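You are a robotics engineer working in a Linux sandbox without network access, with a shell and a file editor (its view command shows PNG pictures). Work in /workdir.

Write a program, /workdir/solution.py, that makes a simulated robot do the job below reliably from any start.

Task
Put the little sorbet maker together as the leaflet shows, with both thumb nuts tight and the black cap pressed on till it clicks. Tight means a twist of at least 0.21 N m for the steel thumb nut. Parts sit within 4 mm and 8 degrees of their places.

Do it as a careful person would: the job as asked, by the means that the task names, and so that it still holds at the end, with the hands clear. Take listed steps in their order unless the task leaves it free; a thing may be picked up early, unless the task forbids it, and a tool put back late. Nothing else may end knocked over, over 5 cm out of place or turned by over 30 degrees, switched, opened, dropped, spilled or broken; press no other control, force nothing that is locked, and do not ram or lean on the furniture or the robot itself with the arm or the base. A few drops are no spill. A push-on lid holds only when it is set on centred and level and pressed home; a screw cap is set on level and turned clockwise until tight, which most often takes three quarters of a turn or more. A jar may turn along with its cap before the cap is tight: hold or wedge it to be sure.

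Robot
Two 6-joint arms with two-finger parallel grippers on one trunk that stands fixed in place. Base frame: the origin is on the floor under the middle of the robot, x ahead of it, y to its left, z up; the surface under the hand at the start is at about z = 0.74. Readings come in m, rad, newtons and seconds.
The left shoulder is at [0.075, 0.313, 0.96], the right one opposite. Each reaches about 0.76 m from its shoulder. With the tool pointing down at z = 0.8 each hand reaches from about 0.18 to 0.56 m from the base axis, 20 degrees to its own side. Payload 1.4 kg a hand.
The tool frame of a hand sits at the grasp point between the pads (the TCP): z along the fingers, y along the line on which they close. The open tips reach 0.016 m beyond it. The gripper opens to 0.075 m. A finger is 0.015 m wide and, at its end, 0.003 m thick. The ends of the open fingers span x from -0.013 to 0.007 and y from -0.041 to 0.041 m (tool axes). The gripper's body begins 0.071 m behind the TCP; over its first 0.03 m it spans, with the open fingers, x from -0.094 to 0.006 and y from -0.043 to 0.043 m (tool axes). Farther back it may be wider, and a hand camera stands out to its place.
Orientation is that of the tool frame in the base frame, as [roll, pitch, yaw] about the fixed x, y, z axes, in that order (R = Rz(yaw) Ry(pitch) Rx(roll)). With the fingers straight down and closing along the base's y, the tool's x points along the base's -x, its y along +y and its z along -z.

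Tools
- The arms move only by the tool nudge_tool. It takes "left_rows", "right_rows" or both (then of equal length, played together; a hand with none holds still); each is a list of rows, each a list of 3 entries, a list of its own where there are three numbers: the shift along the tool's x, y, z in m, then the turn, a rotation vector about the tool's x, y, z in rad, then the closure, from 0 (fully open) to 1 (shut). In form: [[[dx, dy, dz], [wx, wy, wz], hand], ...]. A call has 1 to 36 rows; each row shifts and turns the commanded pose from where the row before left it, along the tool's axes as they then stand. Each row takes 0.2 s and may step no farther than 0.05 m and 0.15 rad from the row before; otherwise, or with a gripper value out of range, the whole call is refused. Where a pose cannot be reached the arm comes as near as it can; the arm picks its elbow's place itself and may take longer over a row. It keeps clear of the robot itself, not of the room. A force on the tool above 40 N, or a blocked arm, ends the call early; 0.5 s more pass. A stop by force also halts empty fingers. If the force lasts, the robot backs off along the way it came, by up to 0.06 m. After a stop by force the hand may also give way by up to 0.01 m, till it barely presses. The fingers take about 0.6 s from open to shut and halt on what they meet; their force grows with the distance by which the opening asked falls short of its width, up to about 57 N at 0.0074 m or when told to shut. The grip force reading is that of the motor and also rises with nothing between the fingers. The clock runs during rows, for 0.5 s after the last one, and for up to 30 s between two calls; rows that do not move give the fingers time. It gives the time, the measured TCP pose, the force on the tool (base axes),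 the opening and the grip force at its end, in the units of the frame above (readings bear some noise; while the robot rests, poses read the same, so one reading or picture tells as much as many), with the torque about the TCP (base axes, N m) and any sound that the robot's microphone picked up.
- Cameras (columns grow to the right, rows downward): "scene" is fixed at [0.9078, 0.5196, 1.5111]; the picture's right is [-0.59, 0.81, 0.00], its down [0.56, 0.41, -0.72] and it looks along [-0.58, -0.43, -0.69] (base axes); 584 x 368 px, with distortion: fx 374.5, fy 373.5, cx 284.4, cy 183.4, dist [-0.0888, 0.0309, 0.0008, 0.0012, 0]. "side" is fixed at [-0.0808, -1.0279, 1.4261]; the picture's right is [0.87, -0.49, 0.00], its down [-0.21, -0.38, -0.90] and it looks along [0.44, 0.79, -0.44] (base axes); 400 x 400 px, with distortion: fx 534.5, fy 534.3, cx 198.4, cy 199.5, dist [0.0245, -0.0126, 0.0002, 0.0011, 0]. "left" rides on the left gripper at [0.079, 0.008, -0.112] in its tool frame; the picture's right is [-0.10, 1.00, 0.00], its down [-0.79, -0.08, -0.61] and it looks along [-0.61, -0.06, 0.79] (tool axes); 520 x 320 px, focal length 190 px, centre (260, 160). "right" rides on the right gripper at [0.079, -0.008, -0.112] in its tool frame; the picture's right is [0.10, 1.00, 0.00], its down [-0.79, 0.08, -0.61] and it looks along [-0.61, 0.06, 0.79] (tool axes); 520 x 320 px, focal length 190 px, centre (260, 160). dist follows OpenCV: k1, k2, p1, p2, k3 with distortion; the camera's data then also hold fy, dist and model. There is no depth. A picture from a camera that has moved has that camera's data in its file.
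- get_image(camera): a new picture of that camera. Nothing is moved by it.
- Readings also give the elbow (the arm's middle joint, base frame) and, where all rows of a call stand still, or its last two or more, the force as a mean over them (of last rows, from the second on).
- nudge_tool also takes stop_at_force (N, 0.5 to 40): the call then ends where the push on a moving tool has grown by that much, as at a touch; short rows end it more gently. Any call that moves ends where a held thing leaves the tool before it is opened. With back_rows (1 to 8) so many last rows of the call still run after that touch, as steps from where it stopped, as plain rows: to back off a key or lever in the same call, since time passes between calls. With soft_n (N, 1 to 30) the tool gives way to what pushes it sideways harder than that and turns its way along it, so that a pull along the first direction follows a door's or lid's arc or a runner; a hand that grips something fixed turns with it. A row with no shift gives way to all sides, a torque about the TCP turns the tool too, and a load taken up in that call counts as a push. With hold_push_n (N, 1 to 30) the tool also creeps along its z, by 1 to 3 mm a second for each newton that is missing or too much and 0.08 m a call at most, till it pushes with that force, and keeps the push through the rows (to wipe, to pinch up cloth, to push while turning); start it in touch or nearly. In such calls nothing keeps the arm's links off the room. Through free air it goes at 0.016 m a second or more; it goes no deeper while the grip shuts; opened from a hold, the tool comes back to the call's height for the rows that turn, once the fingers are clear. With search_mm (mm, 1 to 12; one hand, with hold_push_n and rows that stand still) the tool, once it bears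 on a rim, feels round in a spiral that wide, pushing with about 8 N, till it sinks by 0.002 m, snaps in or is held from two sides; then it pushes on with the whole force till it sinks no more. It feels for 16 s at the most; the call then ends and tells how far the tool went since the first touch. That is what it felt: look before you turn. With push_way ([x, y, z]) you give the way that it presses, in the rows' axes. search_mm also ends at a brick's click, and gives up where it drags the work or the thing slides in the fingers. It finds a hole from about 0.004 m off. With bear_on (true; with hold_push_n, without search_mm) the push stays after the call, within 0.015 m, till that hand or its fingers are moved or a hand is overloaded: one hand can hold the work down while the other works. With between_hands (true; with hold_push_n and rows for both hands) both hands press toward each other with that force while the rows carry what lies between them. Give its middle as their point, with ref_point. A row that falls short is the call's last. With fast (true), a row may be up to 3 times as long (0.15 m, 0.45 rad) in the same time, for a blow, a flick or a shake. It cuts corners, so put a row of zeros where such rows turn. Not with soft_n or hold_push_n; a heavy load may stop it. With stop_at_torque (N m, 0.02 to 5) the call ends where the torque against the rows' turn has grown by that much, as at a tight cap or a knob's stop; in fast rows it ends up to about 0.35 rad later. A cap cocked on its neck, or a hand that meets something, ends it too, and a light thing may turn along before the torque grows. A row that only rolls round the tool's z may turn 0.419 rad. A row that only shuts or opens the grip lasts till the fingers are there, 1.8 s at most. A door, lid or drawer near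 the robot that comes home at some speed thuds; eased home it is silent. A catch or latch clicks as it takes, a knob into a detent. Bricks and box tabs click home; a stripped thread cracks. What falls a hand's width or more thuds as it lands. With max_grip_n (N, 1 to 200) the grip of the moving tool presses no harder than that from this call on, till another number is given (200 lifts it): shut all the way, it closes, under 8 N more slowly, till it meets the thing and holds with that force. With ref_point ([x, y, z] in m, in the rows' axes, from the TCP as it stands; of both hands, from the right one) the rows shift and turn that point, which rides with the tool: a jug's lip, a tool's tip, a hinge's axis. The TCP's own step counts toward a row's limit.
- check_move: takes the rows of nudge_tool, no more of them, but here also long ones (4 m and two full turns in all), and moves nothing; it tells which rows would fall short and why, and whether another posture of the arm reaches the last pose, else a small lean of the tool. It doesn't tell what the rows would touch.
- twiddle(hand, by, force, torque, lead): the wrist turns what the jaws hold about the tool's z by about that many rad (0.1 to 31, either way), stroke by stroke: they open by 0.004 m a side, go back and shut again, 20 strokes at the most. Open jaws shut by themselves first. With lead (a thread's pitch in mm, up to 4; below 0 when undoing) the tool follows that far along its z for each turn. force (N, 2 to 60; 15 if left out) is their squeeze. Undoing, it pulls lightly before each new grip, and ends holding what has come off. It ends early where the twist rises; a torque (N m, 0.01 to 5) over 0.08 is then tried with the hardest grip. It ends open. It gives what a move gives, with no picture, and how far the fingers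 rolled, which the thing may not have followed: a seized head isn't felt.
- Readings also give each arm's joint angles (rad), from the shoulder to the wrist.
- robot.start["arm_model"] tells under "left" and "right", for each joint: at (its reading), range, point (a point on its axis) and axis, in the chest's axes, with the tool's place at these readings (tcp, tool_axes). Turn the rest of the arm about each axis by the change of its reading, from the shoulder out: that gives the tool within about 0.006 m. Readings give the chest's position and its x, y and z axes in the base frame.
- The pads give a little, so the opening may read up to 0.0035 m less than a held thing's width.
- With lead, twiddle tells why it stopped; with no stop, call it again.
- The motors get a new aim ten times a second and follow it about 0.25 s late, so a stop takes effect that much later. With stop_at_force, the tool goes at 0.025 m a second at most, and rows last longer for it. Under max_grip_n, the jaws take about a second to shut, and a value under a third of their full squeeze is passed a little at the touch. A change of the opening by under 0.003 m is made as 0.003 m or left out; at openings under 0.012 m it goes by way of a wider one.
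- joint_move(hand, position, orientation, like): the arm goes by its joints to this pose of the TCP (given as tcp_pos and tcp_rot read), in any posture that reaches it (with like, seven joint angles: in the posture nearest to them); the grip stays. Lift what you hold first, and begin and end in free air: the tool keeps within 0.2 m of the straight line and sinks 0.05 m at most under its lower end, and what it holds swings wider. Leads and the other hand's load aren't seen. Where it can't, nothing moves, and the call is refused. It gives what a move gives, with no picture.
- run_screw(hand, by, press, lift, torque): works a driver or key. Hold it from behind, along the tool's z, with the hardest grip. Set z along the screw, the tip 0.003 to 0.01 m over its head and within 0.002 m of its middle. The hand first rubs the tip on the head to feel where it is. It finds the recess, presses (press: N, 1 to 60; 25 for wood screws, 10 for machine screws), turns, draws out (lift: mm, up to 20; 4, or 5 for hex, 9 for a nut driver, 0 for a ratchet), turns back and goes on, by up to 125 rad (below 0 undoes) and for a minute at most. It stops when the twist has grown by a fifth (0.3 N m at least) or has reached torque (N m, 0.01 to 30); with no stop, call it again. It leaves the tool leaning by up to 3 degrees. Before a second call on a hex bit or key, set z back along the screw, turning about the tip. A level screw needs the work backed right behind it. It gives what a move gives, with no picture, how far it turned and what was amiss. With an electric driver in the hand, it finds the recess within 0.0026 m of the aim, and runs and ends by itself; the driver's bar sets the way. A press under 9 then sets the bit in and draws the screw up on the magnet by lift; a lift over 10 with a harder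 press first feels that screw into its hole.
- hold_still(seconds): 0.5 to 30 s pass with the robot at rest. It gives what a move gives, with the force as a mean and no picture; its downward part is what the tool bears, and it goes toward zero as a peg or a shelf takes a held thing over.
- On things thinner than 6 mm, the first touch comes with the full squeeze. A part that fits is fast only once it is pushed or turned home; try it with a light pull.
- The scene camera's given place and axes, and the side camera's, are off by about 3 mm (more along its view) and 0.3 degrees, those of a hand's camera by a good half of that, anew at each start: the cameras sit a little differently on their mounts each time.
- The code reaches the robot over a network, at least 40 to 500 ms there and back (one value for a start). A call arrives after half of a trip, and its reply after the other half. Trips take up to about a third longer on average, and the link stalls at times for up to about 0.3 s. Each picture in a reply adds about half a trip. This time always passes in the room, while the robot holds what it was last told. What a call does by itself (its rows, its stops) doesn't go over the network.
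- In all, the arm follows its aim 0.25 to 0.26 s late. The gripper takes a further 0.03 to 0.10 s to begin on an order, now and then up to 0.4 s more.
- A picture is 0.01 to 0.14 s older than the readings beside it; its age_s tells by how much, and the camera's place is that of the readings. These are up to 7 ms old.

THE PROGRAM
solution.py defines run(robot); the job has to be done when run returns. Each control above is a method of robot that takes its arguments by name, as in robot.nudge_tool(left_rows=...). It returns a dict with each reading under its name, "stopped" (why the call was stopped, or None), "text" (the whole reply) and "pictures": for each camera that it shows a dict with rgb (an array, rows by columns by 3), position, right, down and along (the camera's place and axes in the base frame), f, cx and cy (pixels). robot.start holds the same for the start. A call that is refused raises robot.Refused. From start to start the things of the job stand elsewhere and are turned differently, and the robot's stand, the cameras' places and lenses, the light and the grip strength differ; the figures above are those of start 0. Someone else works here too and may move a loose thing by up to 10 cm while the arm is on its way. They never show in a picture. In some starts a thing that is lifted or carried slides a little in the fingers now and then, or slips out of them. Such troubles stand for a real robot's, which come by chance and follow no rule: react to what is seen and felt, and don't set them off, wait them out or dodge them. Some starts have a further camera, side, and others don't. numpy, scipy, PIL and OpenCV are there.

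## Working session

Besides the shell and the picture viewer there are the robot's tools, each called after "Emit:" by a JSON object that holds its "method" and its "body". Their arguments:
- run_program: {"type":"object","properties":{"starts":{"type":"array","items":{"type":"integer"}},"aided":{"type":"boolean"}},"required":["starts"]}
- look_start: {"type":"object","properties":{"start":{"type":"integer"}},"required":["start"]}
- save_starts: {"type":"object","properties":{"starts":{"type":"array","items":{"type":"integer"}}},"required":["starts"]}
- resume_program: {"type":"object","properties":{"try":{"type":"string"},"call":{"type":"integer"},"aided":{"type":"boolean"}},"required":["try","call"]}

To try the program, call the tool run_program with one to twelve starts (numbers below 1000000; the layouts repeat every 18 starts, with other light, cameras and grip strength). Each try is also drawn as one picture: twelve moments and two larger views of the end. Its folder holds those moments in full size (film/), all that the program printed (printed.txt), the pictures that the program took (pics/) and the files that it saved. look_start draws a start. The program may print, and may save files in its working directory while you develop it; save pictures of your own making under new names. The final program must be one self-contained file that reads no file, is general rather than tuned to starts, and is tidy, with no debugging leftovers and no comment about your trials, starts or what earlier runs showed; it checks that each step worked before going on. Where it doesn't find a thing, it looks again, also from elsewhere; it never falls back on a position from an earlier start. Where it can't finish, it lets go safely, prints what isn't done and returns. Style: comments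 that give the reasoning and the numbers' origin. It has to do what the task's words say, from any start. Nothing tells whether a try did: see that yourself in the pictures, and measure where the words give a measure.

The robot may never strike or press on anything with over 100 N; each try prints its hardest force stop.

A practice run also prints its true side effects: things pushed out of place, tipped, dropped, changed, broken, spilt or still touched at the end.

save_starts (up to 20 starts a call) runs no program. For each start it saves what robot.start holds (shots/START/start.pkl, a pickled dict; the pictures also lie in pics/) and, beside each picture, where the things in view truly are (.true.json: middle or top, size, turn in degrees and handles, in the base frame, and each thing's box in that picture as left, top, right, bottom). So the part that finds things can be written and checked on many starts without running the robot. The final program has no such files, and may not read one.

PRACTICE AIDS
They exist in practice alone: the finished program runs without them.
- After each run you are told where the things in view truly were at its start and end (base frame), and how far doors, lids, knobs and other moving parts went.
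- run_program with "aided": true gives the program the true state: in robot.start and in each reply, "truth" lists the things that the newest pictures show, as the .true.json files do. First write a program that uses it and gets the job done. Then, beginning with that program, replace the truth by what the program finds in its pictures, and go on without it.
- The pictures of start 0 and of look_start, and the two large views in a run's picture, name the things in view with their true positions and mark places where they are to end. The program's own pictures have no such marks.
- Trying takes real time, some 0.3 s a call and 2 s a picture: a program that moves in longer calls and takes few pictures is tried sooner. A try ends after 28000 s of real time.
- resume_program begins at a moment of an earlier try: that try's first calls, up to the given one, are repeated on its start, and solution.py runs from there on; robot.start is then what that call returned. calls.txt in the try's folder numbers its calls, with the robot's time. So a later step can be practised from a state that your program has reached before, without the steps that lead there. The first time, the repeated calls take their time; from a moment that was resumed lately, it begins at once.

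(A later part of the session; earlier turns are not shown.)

```bash
cd /workdir; pkill -f s3.py; ps aux | head -20; wc -l src/*.py rec.py; cat tmp/s3.out | tail -40
```

```text
USER       PID %CPU %MEM    VSZ   RSS TTY      STAT START   TIME COMMAND
root         1  0.3  0.3  69188 15720 ?        S<Ll Dec27   2:21 /process_api --firecracker-init --addr 0.0.0.0:2024 --max-ws-buffer-size 32768 --block-local-connections --log-vsock-port 5002 --control-vsock-port 5001 --listen-vsock-port 2024 --tcp-readiness-only --auth-required
root         2  0.0  0.0      0     0 ?        S    Dec27   0:00 [kthreadd]
root         3  0.0  0.0      0     0 ?        S    Dec27   0:00 [pool_workqueue_release]
root         4  0.0  0.0      0     0 ?        I<   Dec27   0:00 [kworker/R-rcu_gp]
root         5  0.0  0.0      0     0 ?        I<   Dec27   0:00 [kworker/R-sync_wq]
root         6  0.0  0.0      0     0 ?        I<   Dec27   0:00 [kworker/R-kvfree_rcu_reclaim]
root         7  0.0  0.0      0     0 ?        I<   Dec27   0:00 [kworker/R-slub_flushwq]
root         8  0.0  0.0      0     0 ?        I<   Dec27   0:00 [kworker/R-netns]
root        10  0.0  0.0      0     0 ?        I<   Dec27   0:00 [kworker/0:0H-kblockd]
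root        13  0.0  0.0      0     0 ?        I<   Dec27   0:00 [kworker/R-mm_percpu_wq]
root        14  0.0  0.0      0     0 ?        S    Dec27   0:00 [ksoftirqd/0]
root        15  0.0  0.0      0     0 ?        I    Dec27   0:05 [rcu_preempt]
root        16  0.0  0.0      0     0 ?        S    Dec27   0:00 [rcu_exp_par_gp_kthread_worker/0]
root        17  0.0  0.0      0     0 ?        S    Dec27   0:00 [rcu_exp_gp_kthread_worker]
root        18  0.0  0.0      0     0 ?        S    Dec27   0:00 [migration/0]
root        19  0.0  0.0      0     0 ?        I<   Dec27   0:00 [kworker/R-vmap_drain]
root        20  0.0  0.0      0     0 ?        I<   Dec27   0:00 [kworker/R-vmap_drain_helpers]
root        21  0.0  0.0      0     0 ?        S    Dec27   0:00 [cpuhp/0]
root        22  0.0  0.0      0     0 ?        S    Dec27   0:00 [cpuhp/1]
   121 src/a_math.py
    73 src/b_kin.py
   202 src/c_arm.py
   231 src/d_view.py
   215 src/e_shape.py
    87 src/f_parts.py
   246 src/g_fit.py
    87 src/h_find.py
   119 src/h_plan.py
   202 src/i_grasp.py
   314 src/j_scene.py
   732 src/k_job.py
    60 rec.py
  2689 total
012_start1  | cap 0.87 ok t2 2s | nut 0.74 ok t0 1s | nut 0.71 ok t1 1s | nut 0.42 XX[0.47 0.21] t168 45s | cap 0.88 ok t4 0s
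011_start0  | cap 0.87 ok t1 3s | nut 0.67 ok t0 1s | nut 0.78 ok t63 5s | nut 0.44 XX[0.32 0.57] t86 42s | cap 0.87 ok t1 0s
011_start2  | cap 0.86 ok t2 3s | nut 0.74 ok t1 2s | nut 0.72 ok t0 1s | nut 0.58 XX[0.58 0.23] t3 52s | cap 0.86 ok t3 1s
012_start3  | cap 0.80 ok t1 3s | nut 0.76 ok t1 2s | nut 0.71 ok t0 1s | nut 0.48 XX[0.29 0.44] t84 54s | cap 0.79 ok t2 1s
012_start5  | cap 0.86 ok t2 2s | nut 0.72 ok t1 1s | nut 0.67 ok t1 1s | nut 0.45 XX[0.37 0.29] t170 56s | cap 0.85 ok t1 0s
012_start4  | cap 0.68 ok t3 2s | nut 0.66 ok t1 1s | nut 0.55 ok t2 54s | nut 0.47 XX[ 0.56 -0.34] t119 40s | cap 0.70 ok t1 1s
012_start6  | cap 0.83 ok t1 2s | nut 0.74 ok t1 1s | nut 0.71 ok t1 1s | nut 0.52 XX[0.54 0.55] t160 44s | cap 0.83 ok t2 0s
012_start7  | cap 0.86 ok t2 2s | nut 0.73 ok t0 1s | nut 0.68 ok t0 1s | nut 0.40 XX[ 0.35 -0.23] t90 41s | cap 0.85 ok t1 0s
```

```bash
cd /workdir; cat src/k_job.py
```

```text
# ----------------------------------------------------------------------------
# The job.
# ----------------------------------------------------------------------------
def fmt(v, k=1e3): return np.round(np.asarray(v) * k, 1).tolist()  #dbg
def record(*args): pass  #dbg


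class Step:
    """How a part goes in (lengths in mm).

    It comes to rest with its origin at x and height in the pail's frame, and has play there. On the way down it
    passes entries: what it meets, at which height of that, and the play there if it is so little that it needs care.
    """

    def __init__(self, text, shape, mass, height, play, entries, x=0, yaw=0.0):
        self.text, self.shape, self.mass, self.height, self.play = text, shape, mass, height * MM, play * MM
        self.entries = [(target, level * MM, room * MM) for target, level, room in entries]
        # It comes from 20 mm over its first entry, and over the pail's rim.
        self.top = (max(FLOOR[entries[0][0]] + entries[0][1], 145) + 20) * MM
        # All the right ways to sit; round parts and the nuts may come at any heading.
        self.keyed, self.pinned = shape in (DASHER, BRIDGE, CRANK), shape in (NUT, CAP)
        self.seats = upright(np.array([x, 0, height]) * MM, yaw) @ symmetries(PAIL if self.keyed else CAN)
        # The points of the part that have to be in line, in its own frame.
        self.probes = np.array([[x, 0, 0] for x in ((-STUD_X, STUD_X) if shape is BRIDGE else (0,))]) * MM


# A nut drops till its foot is at THREAD and then sinks by PITCH a turn, down to the bridge (mm).
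THREAD, PITCH, BRIDGE_TOP = 191.5, 1.25, 184
# The leaflet's order. The masses are from how far the arm sags, the plays from the shapes.
FLOOR = {PAIL: 0, CAN: 15, DASHER: 18.5, CRANK: BRIDGE_TOP}
STEPS = [Step("the can in the pail's ring", CAN, 0.28, FLOOR[CAN], 1.3, [(PAIL, 31, 1.3)]),
         Step("the dasher in the can", DASHER, 0.15, FLOOR[DASHER], 5, [(CAN, 135, 0)]),
         Step("the lid on the can", LID, 0.16, 144, 2.5,
              [(DASHER, 190, 0), (DASHER, 179, 0), (DASHER, 159, 0), (CAN, 136, 1.5)]),
         Step("the bridge on the studs", BRIDGE, 0.42, 172, 0.9,
              [(DASHER, 196, 0), (DASHER, 185, 0), (PAIL, STUD_TOP, 0.9), (DASHER, 165, 0)]),
         Step("the first nut tight", NUT, 0.05, THREAD, 0.2, [(PAIL, STUD_TOP, 0.6)], x=STUD_X),
         Step("the second nut tight", NUT, 0.05, THREAD, 0.2, [(PAIL, STUD_TOP, 0.6)], x=-STUD_X),
         Step("the crank on the shaft", CRANK, 0.1, BRIDGE_TOP, 2.5, [(DASHER, 196, 1.0), (DASHER, 185, 0)], yaw=90 * DEG),
         Step("the cap pressed on", CAP, 0.01, 205, 2.5, [(CRANK, 30, 0.8)])]
HOVER = 4.5 * MM
HUB = 9 * MM        # the crank sags on its square, so only the middle of its hub tells where the shaft is


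class Fitting:
    """A held part on its way to its seat."""

    def __init__(self, scene, move, step):
        self.scene, self.arm, self.step, self.pail = scene, move.arm, step, scene.part(PAIL)
        hand = inv(self.pail.pose) @ move.goal @ move.hand
        self.seat = min(step.seats, key=lambda seat: norm(difference(seat, hand @ self.arm.grip)))

    def at(self, shape, height):
        """The part's pose when its origin is at this height of the pail or of a thing in it."""
        target, pivot = self.scene.part(shape), HUB if shape is CRANK else height
        pose = self.pail.pose @ self.seat
        pose[:3, 3] = apply(target.pose, np.r_[self.seat[:2, 3], pivot]) + (height - pivot) * EZ
        if self.step.shape is CRANK:
            pose = pose @ spin(2, wrap(heading(target.pose) - heading(pose), 90 * DEG))
        return pose

    def hand(self, shape, height):
        return self.at(shape, height) @ inv(self.arm.grip)

    def above(self, shape, height):
        """How far the part's highest probe is above that."""
        probes = self.step.probes
        return (apply(self.arm.pose @ self.arm.grip, probes) - apply(self.at(shape, height), probes))[:, 2].max()

    def trim(self, shape, height, tolerance):
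        """Set the wrist so that the shoulder alone will lower the probes onto an entry.

        A joint that moves stops anywhere within some mrad, but one at rest stays put. So only the joints that
        have to are moved, again and again till the readings agree.
        """
        arm, probes = self.arm, self.step.probes
        joints, wanted = np.arange(3, 4 + len(probes)), apply(self.at(shape, height), probes)
        for _ in range(9):
            now = apply(arm.pose @ arm.grip, probes)
            J = np.array([jacobian(arm.frames, point)[:3] for point in now])
            over, lever = (now - wanted)[:, 2], J[:, 2, 1].mean()
            miss = (now - J[..., 1] * over.mean() / lever - wanted)[:, :2]
            print('    trim', fmt(miss), fmt(over))  #dbg
            levers = J[:, :2, joints].reshape(-1, len(joints))
            change = np.zeros(6)
            change[joints] = np.linalg.lstsq(levers, -miss.ravel(), rcond=None)[0]
            change[joints] *= np.abs(change[joints]) * np.abs(levers).max(0) > 0.4 * tolerance
            if norm(miss).max() < tolerance or not change.any():
                return
            change = np.clip(change, -0.04, 0.04)
            run_up = np.sign(change) * np.maximum(np.abs(change), 0.016)
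            # The part must not come to lie on the entry meanwhile.
            lowest = (over + J[:, 2] @ change).min()
            change[1] = (HOVER - lowest) / lever * (lowest < 0.002)
            arm.freeze()
            arm.run([arm.goal + change - run_up * share for share in (1, 1, 0.7, 0.4, 0.15, 0)])
            arm.bias += 0.2 * np.clip(arm.goal - arm.q, -0.01, 0.01) * (run_up != 0)

    def dip(self, shape, height):
        """Lower the part past an entry by the shoulder alone, which is about level with it; tells if it went in."""
        arm = self.arm
        arm.freeze()
        for drop in (self.above(shape, height) + 0.006, 0.004):
            turn = -drop / jacobian(arm.frames, (arm.pose @ arm.grip)[:3, 3])[2, 1]
            arm.run(np.linspace(arm.goal, arm.goal + turn * np.eye(6)[1], 5)[1:])
            print('  dip', shape.name, fmt(height), fmt(apply(arm.pose @ arm.grip, self.step.probes) - apply(self.at(shape, height), self.step.probes)), fmt(arm.force, 1))  #dbg
            # Friction holds a free part back by up to 3 mm; one that is stuck stays about level with the entry.
            if not -0.004 < self.above(shape, height) < -0.001:
                break
        return self.above(shape, height) < -0.0035

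    def sink(self, shape, height):
        """Lower the part straight past an entry; tells if it went in."""
        for depth in (0.006, 0.009):
            self.arm.run(self.arm.straight(self.hand(shape, height - depth), 0.004))
            print('  sink', shape.name, fmt(height), fmt(self.above(shape, height)))  #dbg
            if not -0.004 < self.above(shape, height) < -0.001:
                break
        return self.above(shape, height) < -0.0035

    def rub(self, shape, height):
        """Rub the part on an entry in a widening spiral, so that it drops in where it is nearly in line."""
        arm = self.arm
        # The arm gives 5 mm a newton sideways, so the part's own spiral is some millimetres narrower.
        rows = np.arange(1, 61)
        radius = np.interp(rows, [0, 6, 54, 60], [0, 0.002, 0.008, 0])
        twist = (0.12 if self.step.shape is CRANK else 0.02) * np.sin(0.47 * rows) * np.minimum(radius / 0.004, 1)
        # Circling rolls the dasher round in the bridge, so the second half goes the other way.
        angle = 0.8 * np.abs(rows - 34)
        circles = shift(radius[:, None] * np.c_[np.cos(angle), np.sin(angle), 0 * rows])
        path = arm.within_reach(circles @ self.at(shape, height) @ spin(2, twist) @ inv(arm.grip), arm.play)
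        arm.run(path, np.outer(ramp(len(path), 3) * 2.5, -EZ))
        print('  rubbed', fmt(difference(arm.pose @ arm.grip, self.at(shape, height))))  #dbg

    def feel_for(self, shape, height):
        self.rub(shape, height)
        return self.sink(shape, height)

    def lower(self):
        """Lower the part, which is past all entries, onto its seat; tells if it got there."""
        height = self.step.height
        self.arm.run(self.arm.straight(self.hand(PAIL, height - 0.003), 0.004))
        print('  seat', fmt(difference(self.arm.pose @ self.arm.grip, self.at(PAIL, height))), fmt(self.arm.force, 1))  #dbg
        return self.above(PAIL, height) < 0.0035

    def on_pin(self):
        """Whether a nut or the cap is on its pin.

        The fingers hide too much of it to tell that by its height. But off the pin it follows a tug of 9 mm to
        either side more than half of the way, and on it only by its play.
        """
        arm, places = self.arm, []
        self.lower()
        arm.freeze()
        T = shift(0, 0, 2.5 * MM) @ arm.target
        for side in (1, -1):
            arm.run(arm.straight(T @ shift(0, 0.009 * side, 0), 0.004))
            places.append((inv(T) @ arm.pose @ arm.grip)[1, 3])
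        arm.run(arm.straight(T, 0.004))
        print('  tug', fmt(places), fmt(self.above(PAIL, self.step.height)))  #dbg
        return places[0] - places[1] < 0.0045 + self.step.play


class Strokes:
    """A hand round a nut on its stud. Angles count clockwise from the start of the hand's sweep."""
    GRIP = 32       # N; the fingers then slip round the nut at about 0.5 N m, before the pail would turn

    def __init__(self, move, doubt):
        self.move, self.arm, self.nut = move, move.arm, move.body
        self.doubt = doubt              # by how many turns the nut may be nearer to the bridge than counted
        self.hold = shift(-self.nut.position) @ self.nut.pose @ move.hand
        self.flats = move.sweep / 2 + np.arctan2(move.hand[1, 1], move.hand[0, 1])    # where the pads lie on flats
        self.offset = np.zeros(3)       # makes up for where the hand comes to rest between strokes
        self.loose = [0.1]              # torque readings while the nut runs freely; they are mostly the joints' friction

    @property
    def angle(self):
        return self.move.sweep / 2 - heading(self.arm.pose @ inv(self.hold))

    @property
    def to_go(self):
        """How many turns the nut is still above the bridge."""
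        return (self.nut.expected[2, 3] / MM - BRIDGE_TOP) / PITCH

    def hand(self, angle):
        return shift(self.nut.position + self.offset) @ spin(2, self.move.sweep / 2 - angle) @ self.hold

    def arc(self, end, pace):
        """The joint path round the nut; each gear takes up its play in the direction in which it is going."""
        hands = self.hand(np.linspace(self.angle, end, 2 + int(abs(end - self.angle) / pace)))
        return self.arm.within_reach(hands, np.clip(np.gradient(self.arm.solve(hands), axis=0) / 0.002, -1, 1))

    def count(self, turned):
        change = upright([0, 0, -PITCH * MM * min(turned / (2 * np.pi), self.to_go)], -turned)
        self.flats, self.nut.pose, self.nut.expected = self.flats + turned, self.nut.pose @ change, self.nut.expected @ change

    def regrip(self):
        """Open the fingers, turn back and close them on the first flats; a loose nut lines up with them."""
        arm, first = self.arm, max((self.flats + 20 * DEG) % FLAT - 20 * DEG, 0)
        for start in np.minimum((first + np.array([0, 45, 30, 15]) * DEG) % FLAT, self.move.sweep):
            back = self.arc(start, 0.14)
            stopped = arm.play_rows(arm.finger_rows(self.move.opening) + arm.rows([*back, back[-1]]) + arm.finger_rows(0),
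                                    max_grip_n=self.GRIP)
            miss = difference(self.hand(start), arm.pose)[:3] - self.offset
            print('   regrip', round(start / DEG), round(self.angle / DEG), fmt(miss), fmt(self.offset), arm.opening)  #dbg
            if stopped or not 0.022 < arm.opening < 0.031:
                self.nut.lost = True
                raise Trouble(f"the fingers closed to {arm.opening / MM:.0f} mm on a nut")
            # Along the closing line it is the nut that centres the hand.
            self.offset = np.clip(self.offset + 0.5 * (miss - miss @ arm.pose[:3, 1] * arm.pose[:3, 1]), -0.005, 0.005)
            if arm.opening < ON_FLATS:
                self.count(wrap(self.angle - self.flats, FLAT))
                return

    def turn(self, end):
        """Turn the nut on to this angle; tells if it is then tight. In its first turn it is pressed on with 2 N."""
        arm, path, start, opening = self.arm, self.arc(end, 0.11), self.angle, self.arm.opening
        first = self.to_go > (THREAD - BRIDGE_TOP) / PITCH - 0.9
        stopped = arm.follow(path, np.outer(ramp(len(path), 2) * 2 * first, -EZ))
        self.count(self.angle - start)
        print('   turn', round(start / DEG), round(self.angle / DEG), 'to go %.2f' % self.to_go, 'off', fmt(difference(arm.pose, self.hand(self.angle))[:3] + self.offset), 'tq', fmt(arm.torque), 'open', arm.opening, arm.reply[arm.side + '_grasp_force'])  #dbg
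        if stopped or arm.opening < 0.022:
            raise Trouble(f"the hand has come off a nut ({stopped})")
        # The torque reads true only at rest, and scatters by 0.05 N m even then; so it has to show well over the
        # 0.21 N m that is asked. A nut that prises the fingers apart has twice that.
        twist, prised = arm.torque[2] - np.median(self.loose), arm.opening > opening + 0.8 * MM
        if prised:
            self.doubt = np.inf
        elif twist < 0.15:
            self.loose.append(arm.torque[2])
        return twist > (0.2 if prised else 0.32)

    def run(self):
        """Run the nut down its 6 turns in whole strokes; where it may be about to seat, go on by 10 degrees at a time."""
        end = stroke_within(self.move.sweep)
        for _ in range(int((self.to_go + 3) * 2 * np.pi / end) + 3):
            self.regrip()
            stops = np.arange(end, self.angle + 4 * DEG, -10 * DEG)[::-1]
            free = (stops < self.angle + (self.to_go - self.doubt) * 2 * np.pi).sum()
            if any(self.turn(stop) for stop in stops[max(free - 1, 0):]):
                return
        raise Trouble("a nut does not get tight")


class Job(Scene):
    def __init__(self, robot):
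        super().__init__(robot)
        self.seated = {}    # for each step, the part that is in its place
        self.begun = set()  # the steps whose nut has been turned

    # ---- Taking and leaving parts ----
    def arrive(self, arm, T, up):
        """Come down on T from up above it."""
        path = arm.reach(line(shift(up) @ T, T, norm(up) / 4.5))
        # Joints that the way down hardly moves get a run-up of their own, or friction would leave them anywhere.
        travel = path[-1] - path[0]
        way = np.where(np.abs(travel) > 0.004, np.sign(travel), np.where(arm.way < 0, -1, 1))
        path -= np.outer(np.linspace(1, 0, len(path)), way * np.maximum(0.016 - np.abs(travel), 0))
        path[-1] = arm.solve(T, way)
        back = np.linspace(arm.goal, path[0], 2 + int(np.abs(path[0] - arm.goal).max() / 0.04))[1:]
< truncated lines 262-448 >
...RANK else 0.002
        body.base, body.spread = self.part(PAIL), [0.3 * MM + 0.25 * step.play] * 2 + [0.4 * MM, lean, lean, 0.02]
        body.pose, self.seated[step] = body.base.pose @ body.expected, body
        self.assembled.append(body)
        # What goes over the dasher's shaft pulls it to within a millimetre of its own middle.
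        if body.shape in (LID, BRIDGE, CRANK):
            dasher = self.part(DASHER)
            dasher.expected = upright(np.r_[apply(body.expected, HUB * EZ)[:2], FLOOR[DASHER] * MM], heading(dasher.expected))
            dasher.spread = [0.7 * MM] * 2 + dasher.spread[2:]
        return True

    # ---- Fitting a part ----
    def enter(self, fitting, shape, height, play):
        """Bring the held part past one entry; tells if that worked."""
        arm = fitting.arm
        if fitting.above(shape, height) > 0.025:
            arm.run(arm.straight(fitting.hand(shape, height + HOVER + 0.012)))
        if not play:
            if fitting.step.entries[0][:2] == (shape, height):
                self.arrive(arm, fitting.hand(shape, height + HOVER), 0.012 * EZ)
            return fitting.sink(shape, height) or fitting.feel_for(shape, height)
        for _ in range(2):
            self.arrive(arm, fitting.hand(shape, height + HOVER), 0.012 * EZ)
            self.measure_held(arm)
            fitting.trim(shape, height, 0.5 * play)
            went_in = fitting.dip(shape, height) or fitting.feel_for(shape, height)
            if fitting.on_pin() if fitting.step.pinned else went_in:
                return True
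        return False

    def seat(self, fitting):
        """Bring the held part through all entries onto its seat; tells if that worked."""
        if not all(self.enter(fitting, *entry) for entry in fitting.step.entries):
            return False
        if fitting.lower() or fitting.step.pinned:
            return True
        # It may only seem to be high, having slid in the fingers; or it may need a wiggle.
        self.measure_held(fitting.arm)
        if fitting.above(PAIL, fitting.step.height) > 0.0035:
            fitting.rub(PAIL, fitting.step.height)
        return fitting.lower()

    def place(self, move, step):
        """Carry the held part over its place, lower it into it, let go and check it."""
        arm, fitting = move.arm, Fitting(self, move, step)
        self.park(self.other(arm))
        self.approach(arm, arm.reach(fitting.hand(PAIL, step.top)), fitting.pail)
        self.go(arm, arm.reach(fitting.hand(PAIL, step.top)))
        arm.resync()
        for _ in range(2):
            self.bring_observer(fitting)
            self.measure_held(arm)
            if self.seat(fitting):
                return self.check_seat(fitting, self.release(arm, move.width + SLACK))
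            self.lift(arm, fitting.hand(PAIL, step.top))
        raise Trouble(f"the {step.shape.name} does not go in")

    def screw(self, step):
        """Run a nut down its stud and tighten it."""
        nut = self.seated[step]
        move = plan_strokes(self.arms, self.full_room, nut, nut.base.pose @ shift(*nut.expected[:2, 3], BRIDGE_TOP * MM))
        if not move.arm:
            raise DeadEnd("neither hand can turn a nut")
        self.reach_for(move)
        # After a trouble the count may rest on the nut's height in pictures, which is up to 3 turns off.
        arm, strokes = move.arm, Strokes(move, 3 if step in self.begun else 0.15)
        self.begun.add(step)
        strokes.run()
        arm.freeze()
        arm.play_rows(arm.rows([arm.goal] * 2) + arm.finger_rows(move.opening))
        arm.run(strokes.arc(move.sweep / 2, 0.14))
        arm.withdraw(hover_height(nut, arm.target) * EZ)
        if strokes.to_go > 2.5:
            nut.lost = True
            raise Trouble("a nut is tight before it is down")
        nut.expected[2, 3] = BRIDGE_TOP * MM

    def snapped(self):
        return any(word in sound for arm in self.arms for sound in arm.sounds for word in ("snap", "click"))

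    def press(self, cap):
        """Push the cap down with shut fingers, harder and harder, till it snaps on."""
        move = plan_press(self.arms, self.full_room, cap)
        if not move.arm:
            raise DeadEnd("neither hand can press on the cap")
        self.reach_for(move)
        arm, force = move.arm, 0
        arm.run(arm.straight(shift(0, 0, -0.006) @ arm.target, 0.002))
        arm.freeze()
        arm.load, touch = np.r_[fingertip(arm.pose), 0], arm.pose
        print('  touch', fmt(apply(arm.pose, arm.load[:3]) - apply(cap.pose, CAP.high * EZ)), move.bend, move.push)  #dbg
        # The arm's flex shifts the readings by 0.4 mm a newton; more than that is a slip.
        while (force < HARDEST_PRESS and arm.force[2] < 35 and not self.snapped()
               and norm(difference(arm.pose, touch)[:3]) < (6 + 0.45 * force) * MM):
            arm.run([arm.goal] * 4, np.outer(force + np.arange(1, 5), move.push))
            force += 4
            print('  press', force, fmt(difference(arm.pose, touch)), fmt(arm.force, 1))  #dbg
        arm.run([arm.goal] * 6, np.outer(force * np.linspace(0.8, 0, 6), move.push))
        arm.withdraw(LIFT * EZ)
        if not self.snapped():
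            cap.lost = True
            raise Trouble("the cap has not clicked")

    def square_up(self):
        """Tells if the crank is still square to the bridge after the work on the cap; if not, turns it back."""
        pail, crank = self.part(PAIL), self.part(CRANK)
        arm = min(self.arms, key=lambda arm: norm(arm.pose[:3, 3] - crank.position))
        self.park(self.other(arm))
        views = self.lookouts(arm, apply(crank.pose, CRANK.middle), self.room(arm), 40)
        for view in best_views(views, crank, self.but(crank), 1):
            self.travel(arm, view.q)
        views = [self.look(arm)]
        self.sighted(views, pail)

        def turned(angle):
            return shift(crank.position) @ spin(2, angle) @ shift(-crank.position) @ crank.pose

        crank.pose, _ = search(views, CRANK, turned(np.arange(-30, 31, 1.5) * DEG), grid([0.002, 0.002, 0], MM), self.but(crank))
        self.sighted(views, crank)
        crank.expected, off = inv(pail.pose) @ crank.pose, wrap(heading(crank.pose) - heading(pail.pose), 90 * DEG)
        print('  crank off', round(off / DEG, 1))  #dbg
        # At 4 degrees the crank's middle is half of the allowed 4 mm off.
        if abs(off) < 4 * DEG:
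            return True
        knob = [pinch for pinch in holds(CRANK) if pinch[0] == 22 * MM]
        move = plan_move(self.arms, self.full_room, crank, knob, LIFT, turned(np.array([-off])), LIFT, 0.0)
        if not move.arm:
            raise DeadEnd("neither hand can turn the crank square")
        self.reach_for(move)
        arm = move.arm
        arm.play_rows(arm.finger_rows(0), max_grip_n=10)
        arm.run(arm.within_reach(turned(np.linspace(0, -off, 6)) @ move.hand, arm.play))
        arm.freeze()
        arm.play_rows(arm.rows([arm.goal]) + arm.finger_rows(move.opening))
        arm.withdraw(hover_height(crank, arm.target) * EZ)
        return False

    # ---- Choosing what to do next ----
    def lift_for(self, body, step):
        """How far a part has to be lifted; one that has caught in the pail must go back past all entries."""
        x, y, z = apply(inv(self.part(PAIL).pose), body.position)
        return max(LIFT, step.top - z) if np.hypot(x, y) < 0.075 or z > 0.1 else LIFT

    def move_to(self, body, step, goals, leeway, rise=LIFT):
        return plan_move(self.arms, self.full_room, body, holds(body.shape), self.lift_for(body, step), goals, rise, leeway)

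    def spots(self, body, lean, count):
        return itertools.islice(free_spots(body.shape, lean, self.part(BENCH), self.but(body)), count)

    def stops(self, body, turning):
        """Lists of poses in which to set a part down on its way: standing, or still lying but turned."""
        if not turning:
            yield from self.spots(body, standing(body.shape), 14)
        elif tilt(body.pose) > 10 * DEG:
            # The hand can stand a part up if that tips its top away from the shoulder.
            for poses in self.spots(body, make_pose(np.zeros(3), body.pose[:3, :3]), 14):
                shoulder = min(SHOULDER.values(), key=lambda shoulder: norm(shoulder - poses[0, :3, 3]))
                toward = unit(poses[:, :2, 2]) @ unit((shoulder - poses[0, :3, 3])[:2]) > np.cos(20 * DEG)
                if toward.any():
                    yield poses[toward]

    def first_move(self, body, step, detours, leeway=0.0):
        """The first move of the best way to the seat with so many stops on the table."""
        if not detours:
            return self.move_to(body, step, self.part(PAIL).pose @ step.seats, leeway, step.top - step.height)
        best, start, turns = Move(), body.pose, symmetries(body.shape)
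        for poses in self.stops(body, turning=detours > 1):
            while len(poses) and (move := self.move_to(body, step, poses, leeway)).arm:
                body.pose = move.goal
                cost, body.pose = move.cost + self.first_move(body, step, detours - 1).cost, start
                if cost < best.cost:
                    best = dataclasses.replace(move, cost=cost)
                # Next, the headings that differ from this one by 30 degrees or more.
                poses = poses[(poses[:, :3, 0] @ (move.goal @ turns)[:, :3, 0].T).max(1) < np.cos(20 * DEG)]
            if best.arm:
                break
        return best

    def move_held(self, arm, goals, rise):
        """The best move to one of the goals with the hold that the arm has."""
        opening, hand = arm.opening + SLACK, inv(arm.grip)
        costs = setting_costs(self.full_room(arm, opening, [arm.held]), hand[None], goals, rise)[0]
        return Move(costs.min(), arm, arm.held, arm.opening, opening, hand, goals[costs.argmin()]) if costs.min() < np.inf else Move()

    def move_aside(self, arm):
        """A move that puts the held part on the table."""
        moves = (self.move_held(arm, poses, LIFT) for poses in self.spots(arm.held, standing(arm.held.shape), 30))
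        return next((move for move in moves if move.arm), Move())

    def find_lost(self, step):
        """Look for the lost things that are in the way or are needed now; returns the parts at hand for the step."""
        if step in self.seated and self.seated[step].lost:
            body = self.seated.pop(step)
            self.assembled.remove(body)
            body.base = None
        bodies = [body for body in self.things if body.shape is step.shape and body not in self.assembled]
        for body in self.things:
            if body.lost and (body.shape in TALL or body in bodies and step not in self.seated):
                self.locate(body)
        return bodies

    def advance(self, step, keep_hold):
        """Make one move toward the end of a step; tells if that is reached."""
        bodies = self.find_lost(step)
        for arm in self.arms:
            if arm.held:
                onward = self.move_held(arm, self.part(PAIL).pose @ step.seats, step.top - step.height)
                aside = Move() if keep_hold and onward.arm else self.move_aside(arm)
                if not (aside.arm or onward.arm):
                    raise DeadEnd(f"there is no room to set the {step.shape.name} down")
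                self.set_down(aside) if aside.arm else self.place(onward, step)
                return False
        if step in self.seated or any(self.adopt(body, step) for body in bodies):
            if step.shape is NUT:
                self.screw(step)
            if step.shape is CAP and not self.snapped():
                self.press(self.seated[step])
            return step.shape is not CAP or self.square_up()
        # The part goes straight to its seat if it can, else by way of the table; a tight squeeze comes last.
        for leeway, detours in itertools.product((0, 3 * MM), range(3)):
            move = min((self.first_move(body, step, detours, leeway) for body in bodies), key=lambda move: move.cost)
            if move.arm:
                break
        else:
            raise DeadEnd(f"no way was found to take the {step.shape.name}")
        self.take(move, step)
        self.set_down(move) if detours else self.place(move, step)
        return False

    def back_off(self):
        """After a trouble: open empty fingers, and raise the hands straight up out of the work."""
        for arm in self.arms:
            if arm.held and arm.opening < EMPTY:
                arm.held.pose = arm.pose @ arm.grip
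                arm.held.lost, arm.held, arm.load = True, None, NO_LOAD
            arm.freeze()
            if not arm.held and arm.closure > 0.9:
                arm.play_rows(arm.rows([arm.goal]) + arm.finger_rows(arm.opening + SLACK))
            room = self.room(arm)
            lowest = apply(arm.pose, room.hand[:, :3])[:, 2].min()
            path = arm.solve(line(arm.target, shift(0, 0, max(self.ceiling() + 0.01 - lowest, 0)) @ arm.target), arm.play)
            arm.follow(list(itertools.takewhile(lambda q: joint_room(q) > 0.02 and room.gap(q)[0] > -0.01, path)))

    def do(self, step):
        """Work at a step till it is done; after a trouble, go on from how things then are."""
        keep_hold, reason = False, f"the {step.shape.name} cannot be held right"
        for arm in self.arms:
            arm.sounds.clear()
        for _ in range(14):
            try:
                if self.advance(step, keep_hold):
                    return
            except Trouble as trouble:
                print("Trouble:", trouble, 't', max(a.reply['t'] for a in self.arms))  #dbg
                # If only the pail has moved, the hold on the part is as good as before.
                reason, keep_hold = trouble, self.part(PAIL).lost
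                self.back_off()
        raise DeadEnd(reason)

    def finish(self):
        """Leave the work with the hands empty and clear of it."""
        for arm in sorted(self.arms, key=lambda arm: arm.held is None):
            with contextlib.suppress(Trouble, self.robot.Refused):
                if arm.held and (move := self.move_aside(arm)).arm:
                    self.set_down(move)
            with contextlib.suppress(Trouble, self.robot.Refused):
                self.park(arm)


def run(robot):
    robot = Recorder(robot)  #dbg
    job, undone = Job(robot), list(STEPS)
    try:
        job.survey()
        checkpoint(job, 'survey')  #dbg
        while undone:
            job.do(undone[0])
            checkpoint(job, f'{8 - len(undone)}{undone[0].shape.name}')  #dbg
            undone.pop(0)
    except (Trouble, DeadEnd, robot.Refused) as reason:
        print(f"Stopped, as {reason}. Not done: {'; '.join(step.text for step in undone)}.")
    except Exception: print(_tb.format_exc())  #dbg
    if job.things:
        job.finish()
    final(job)  #dbg
```

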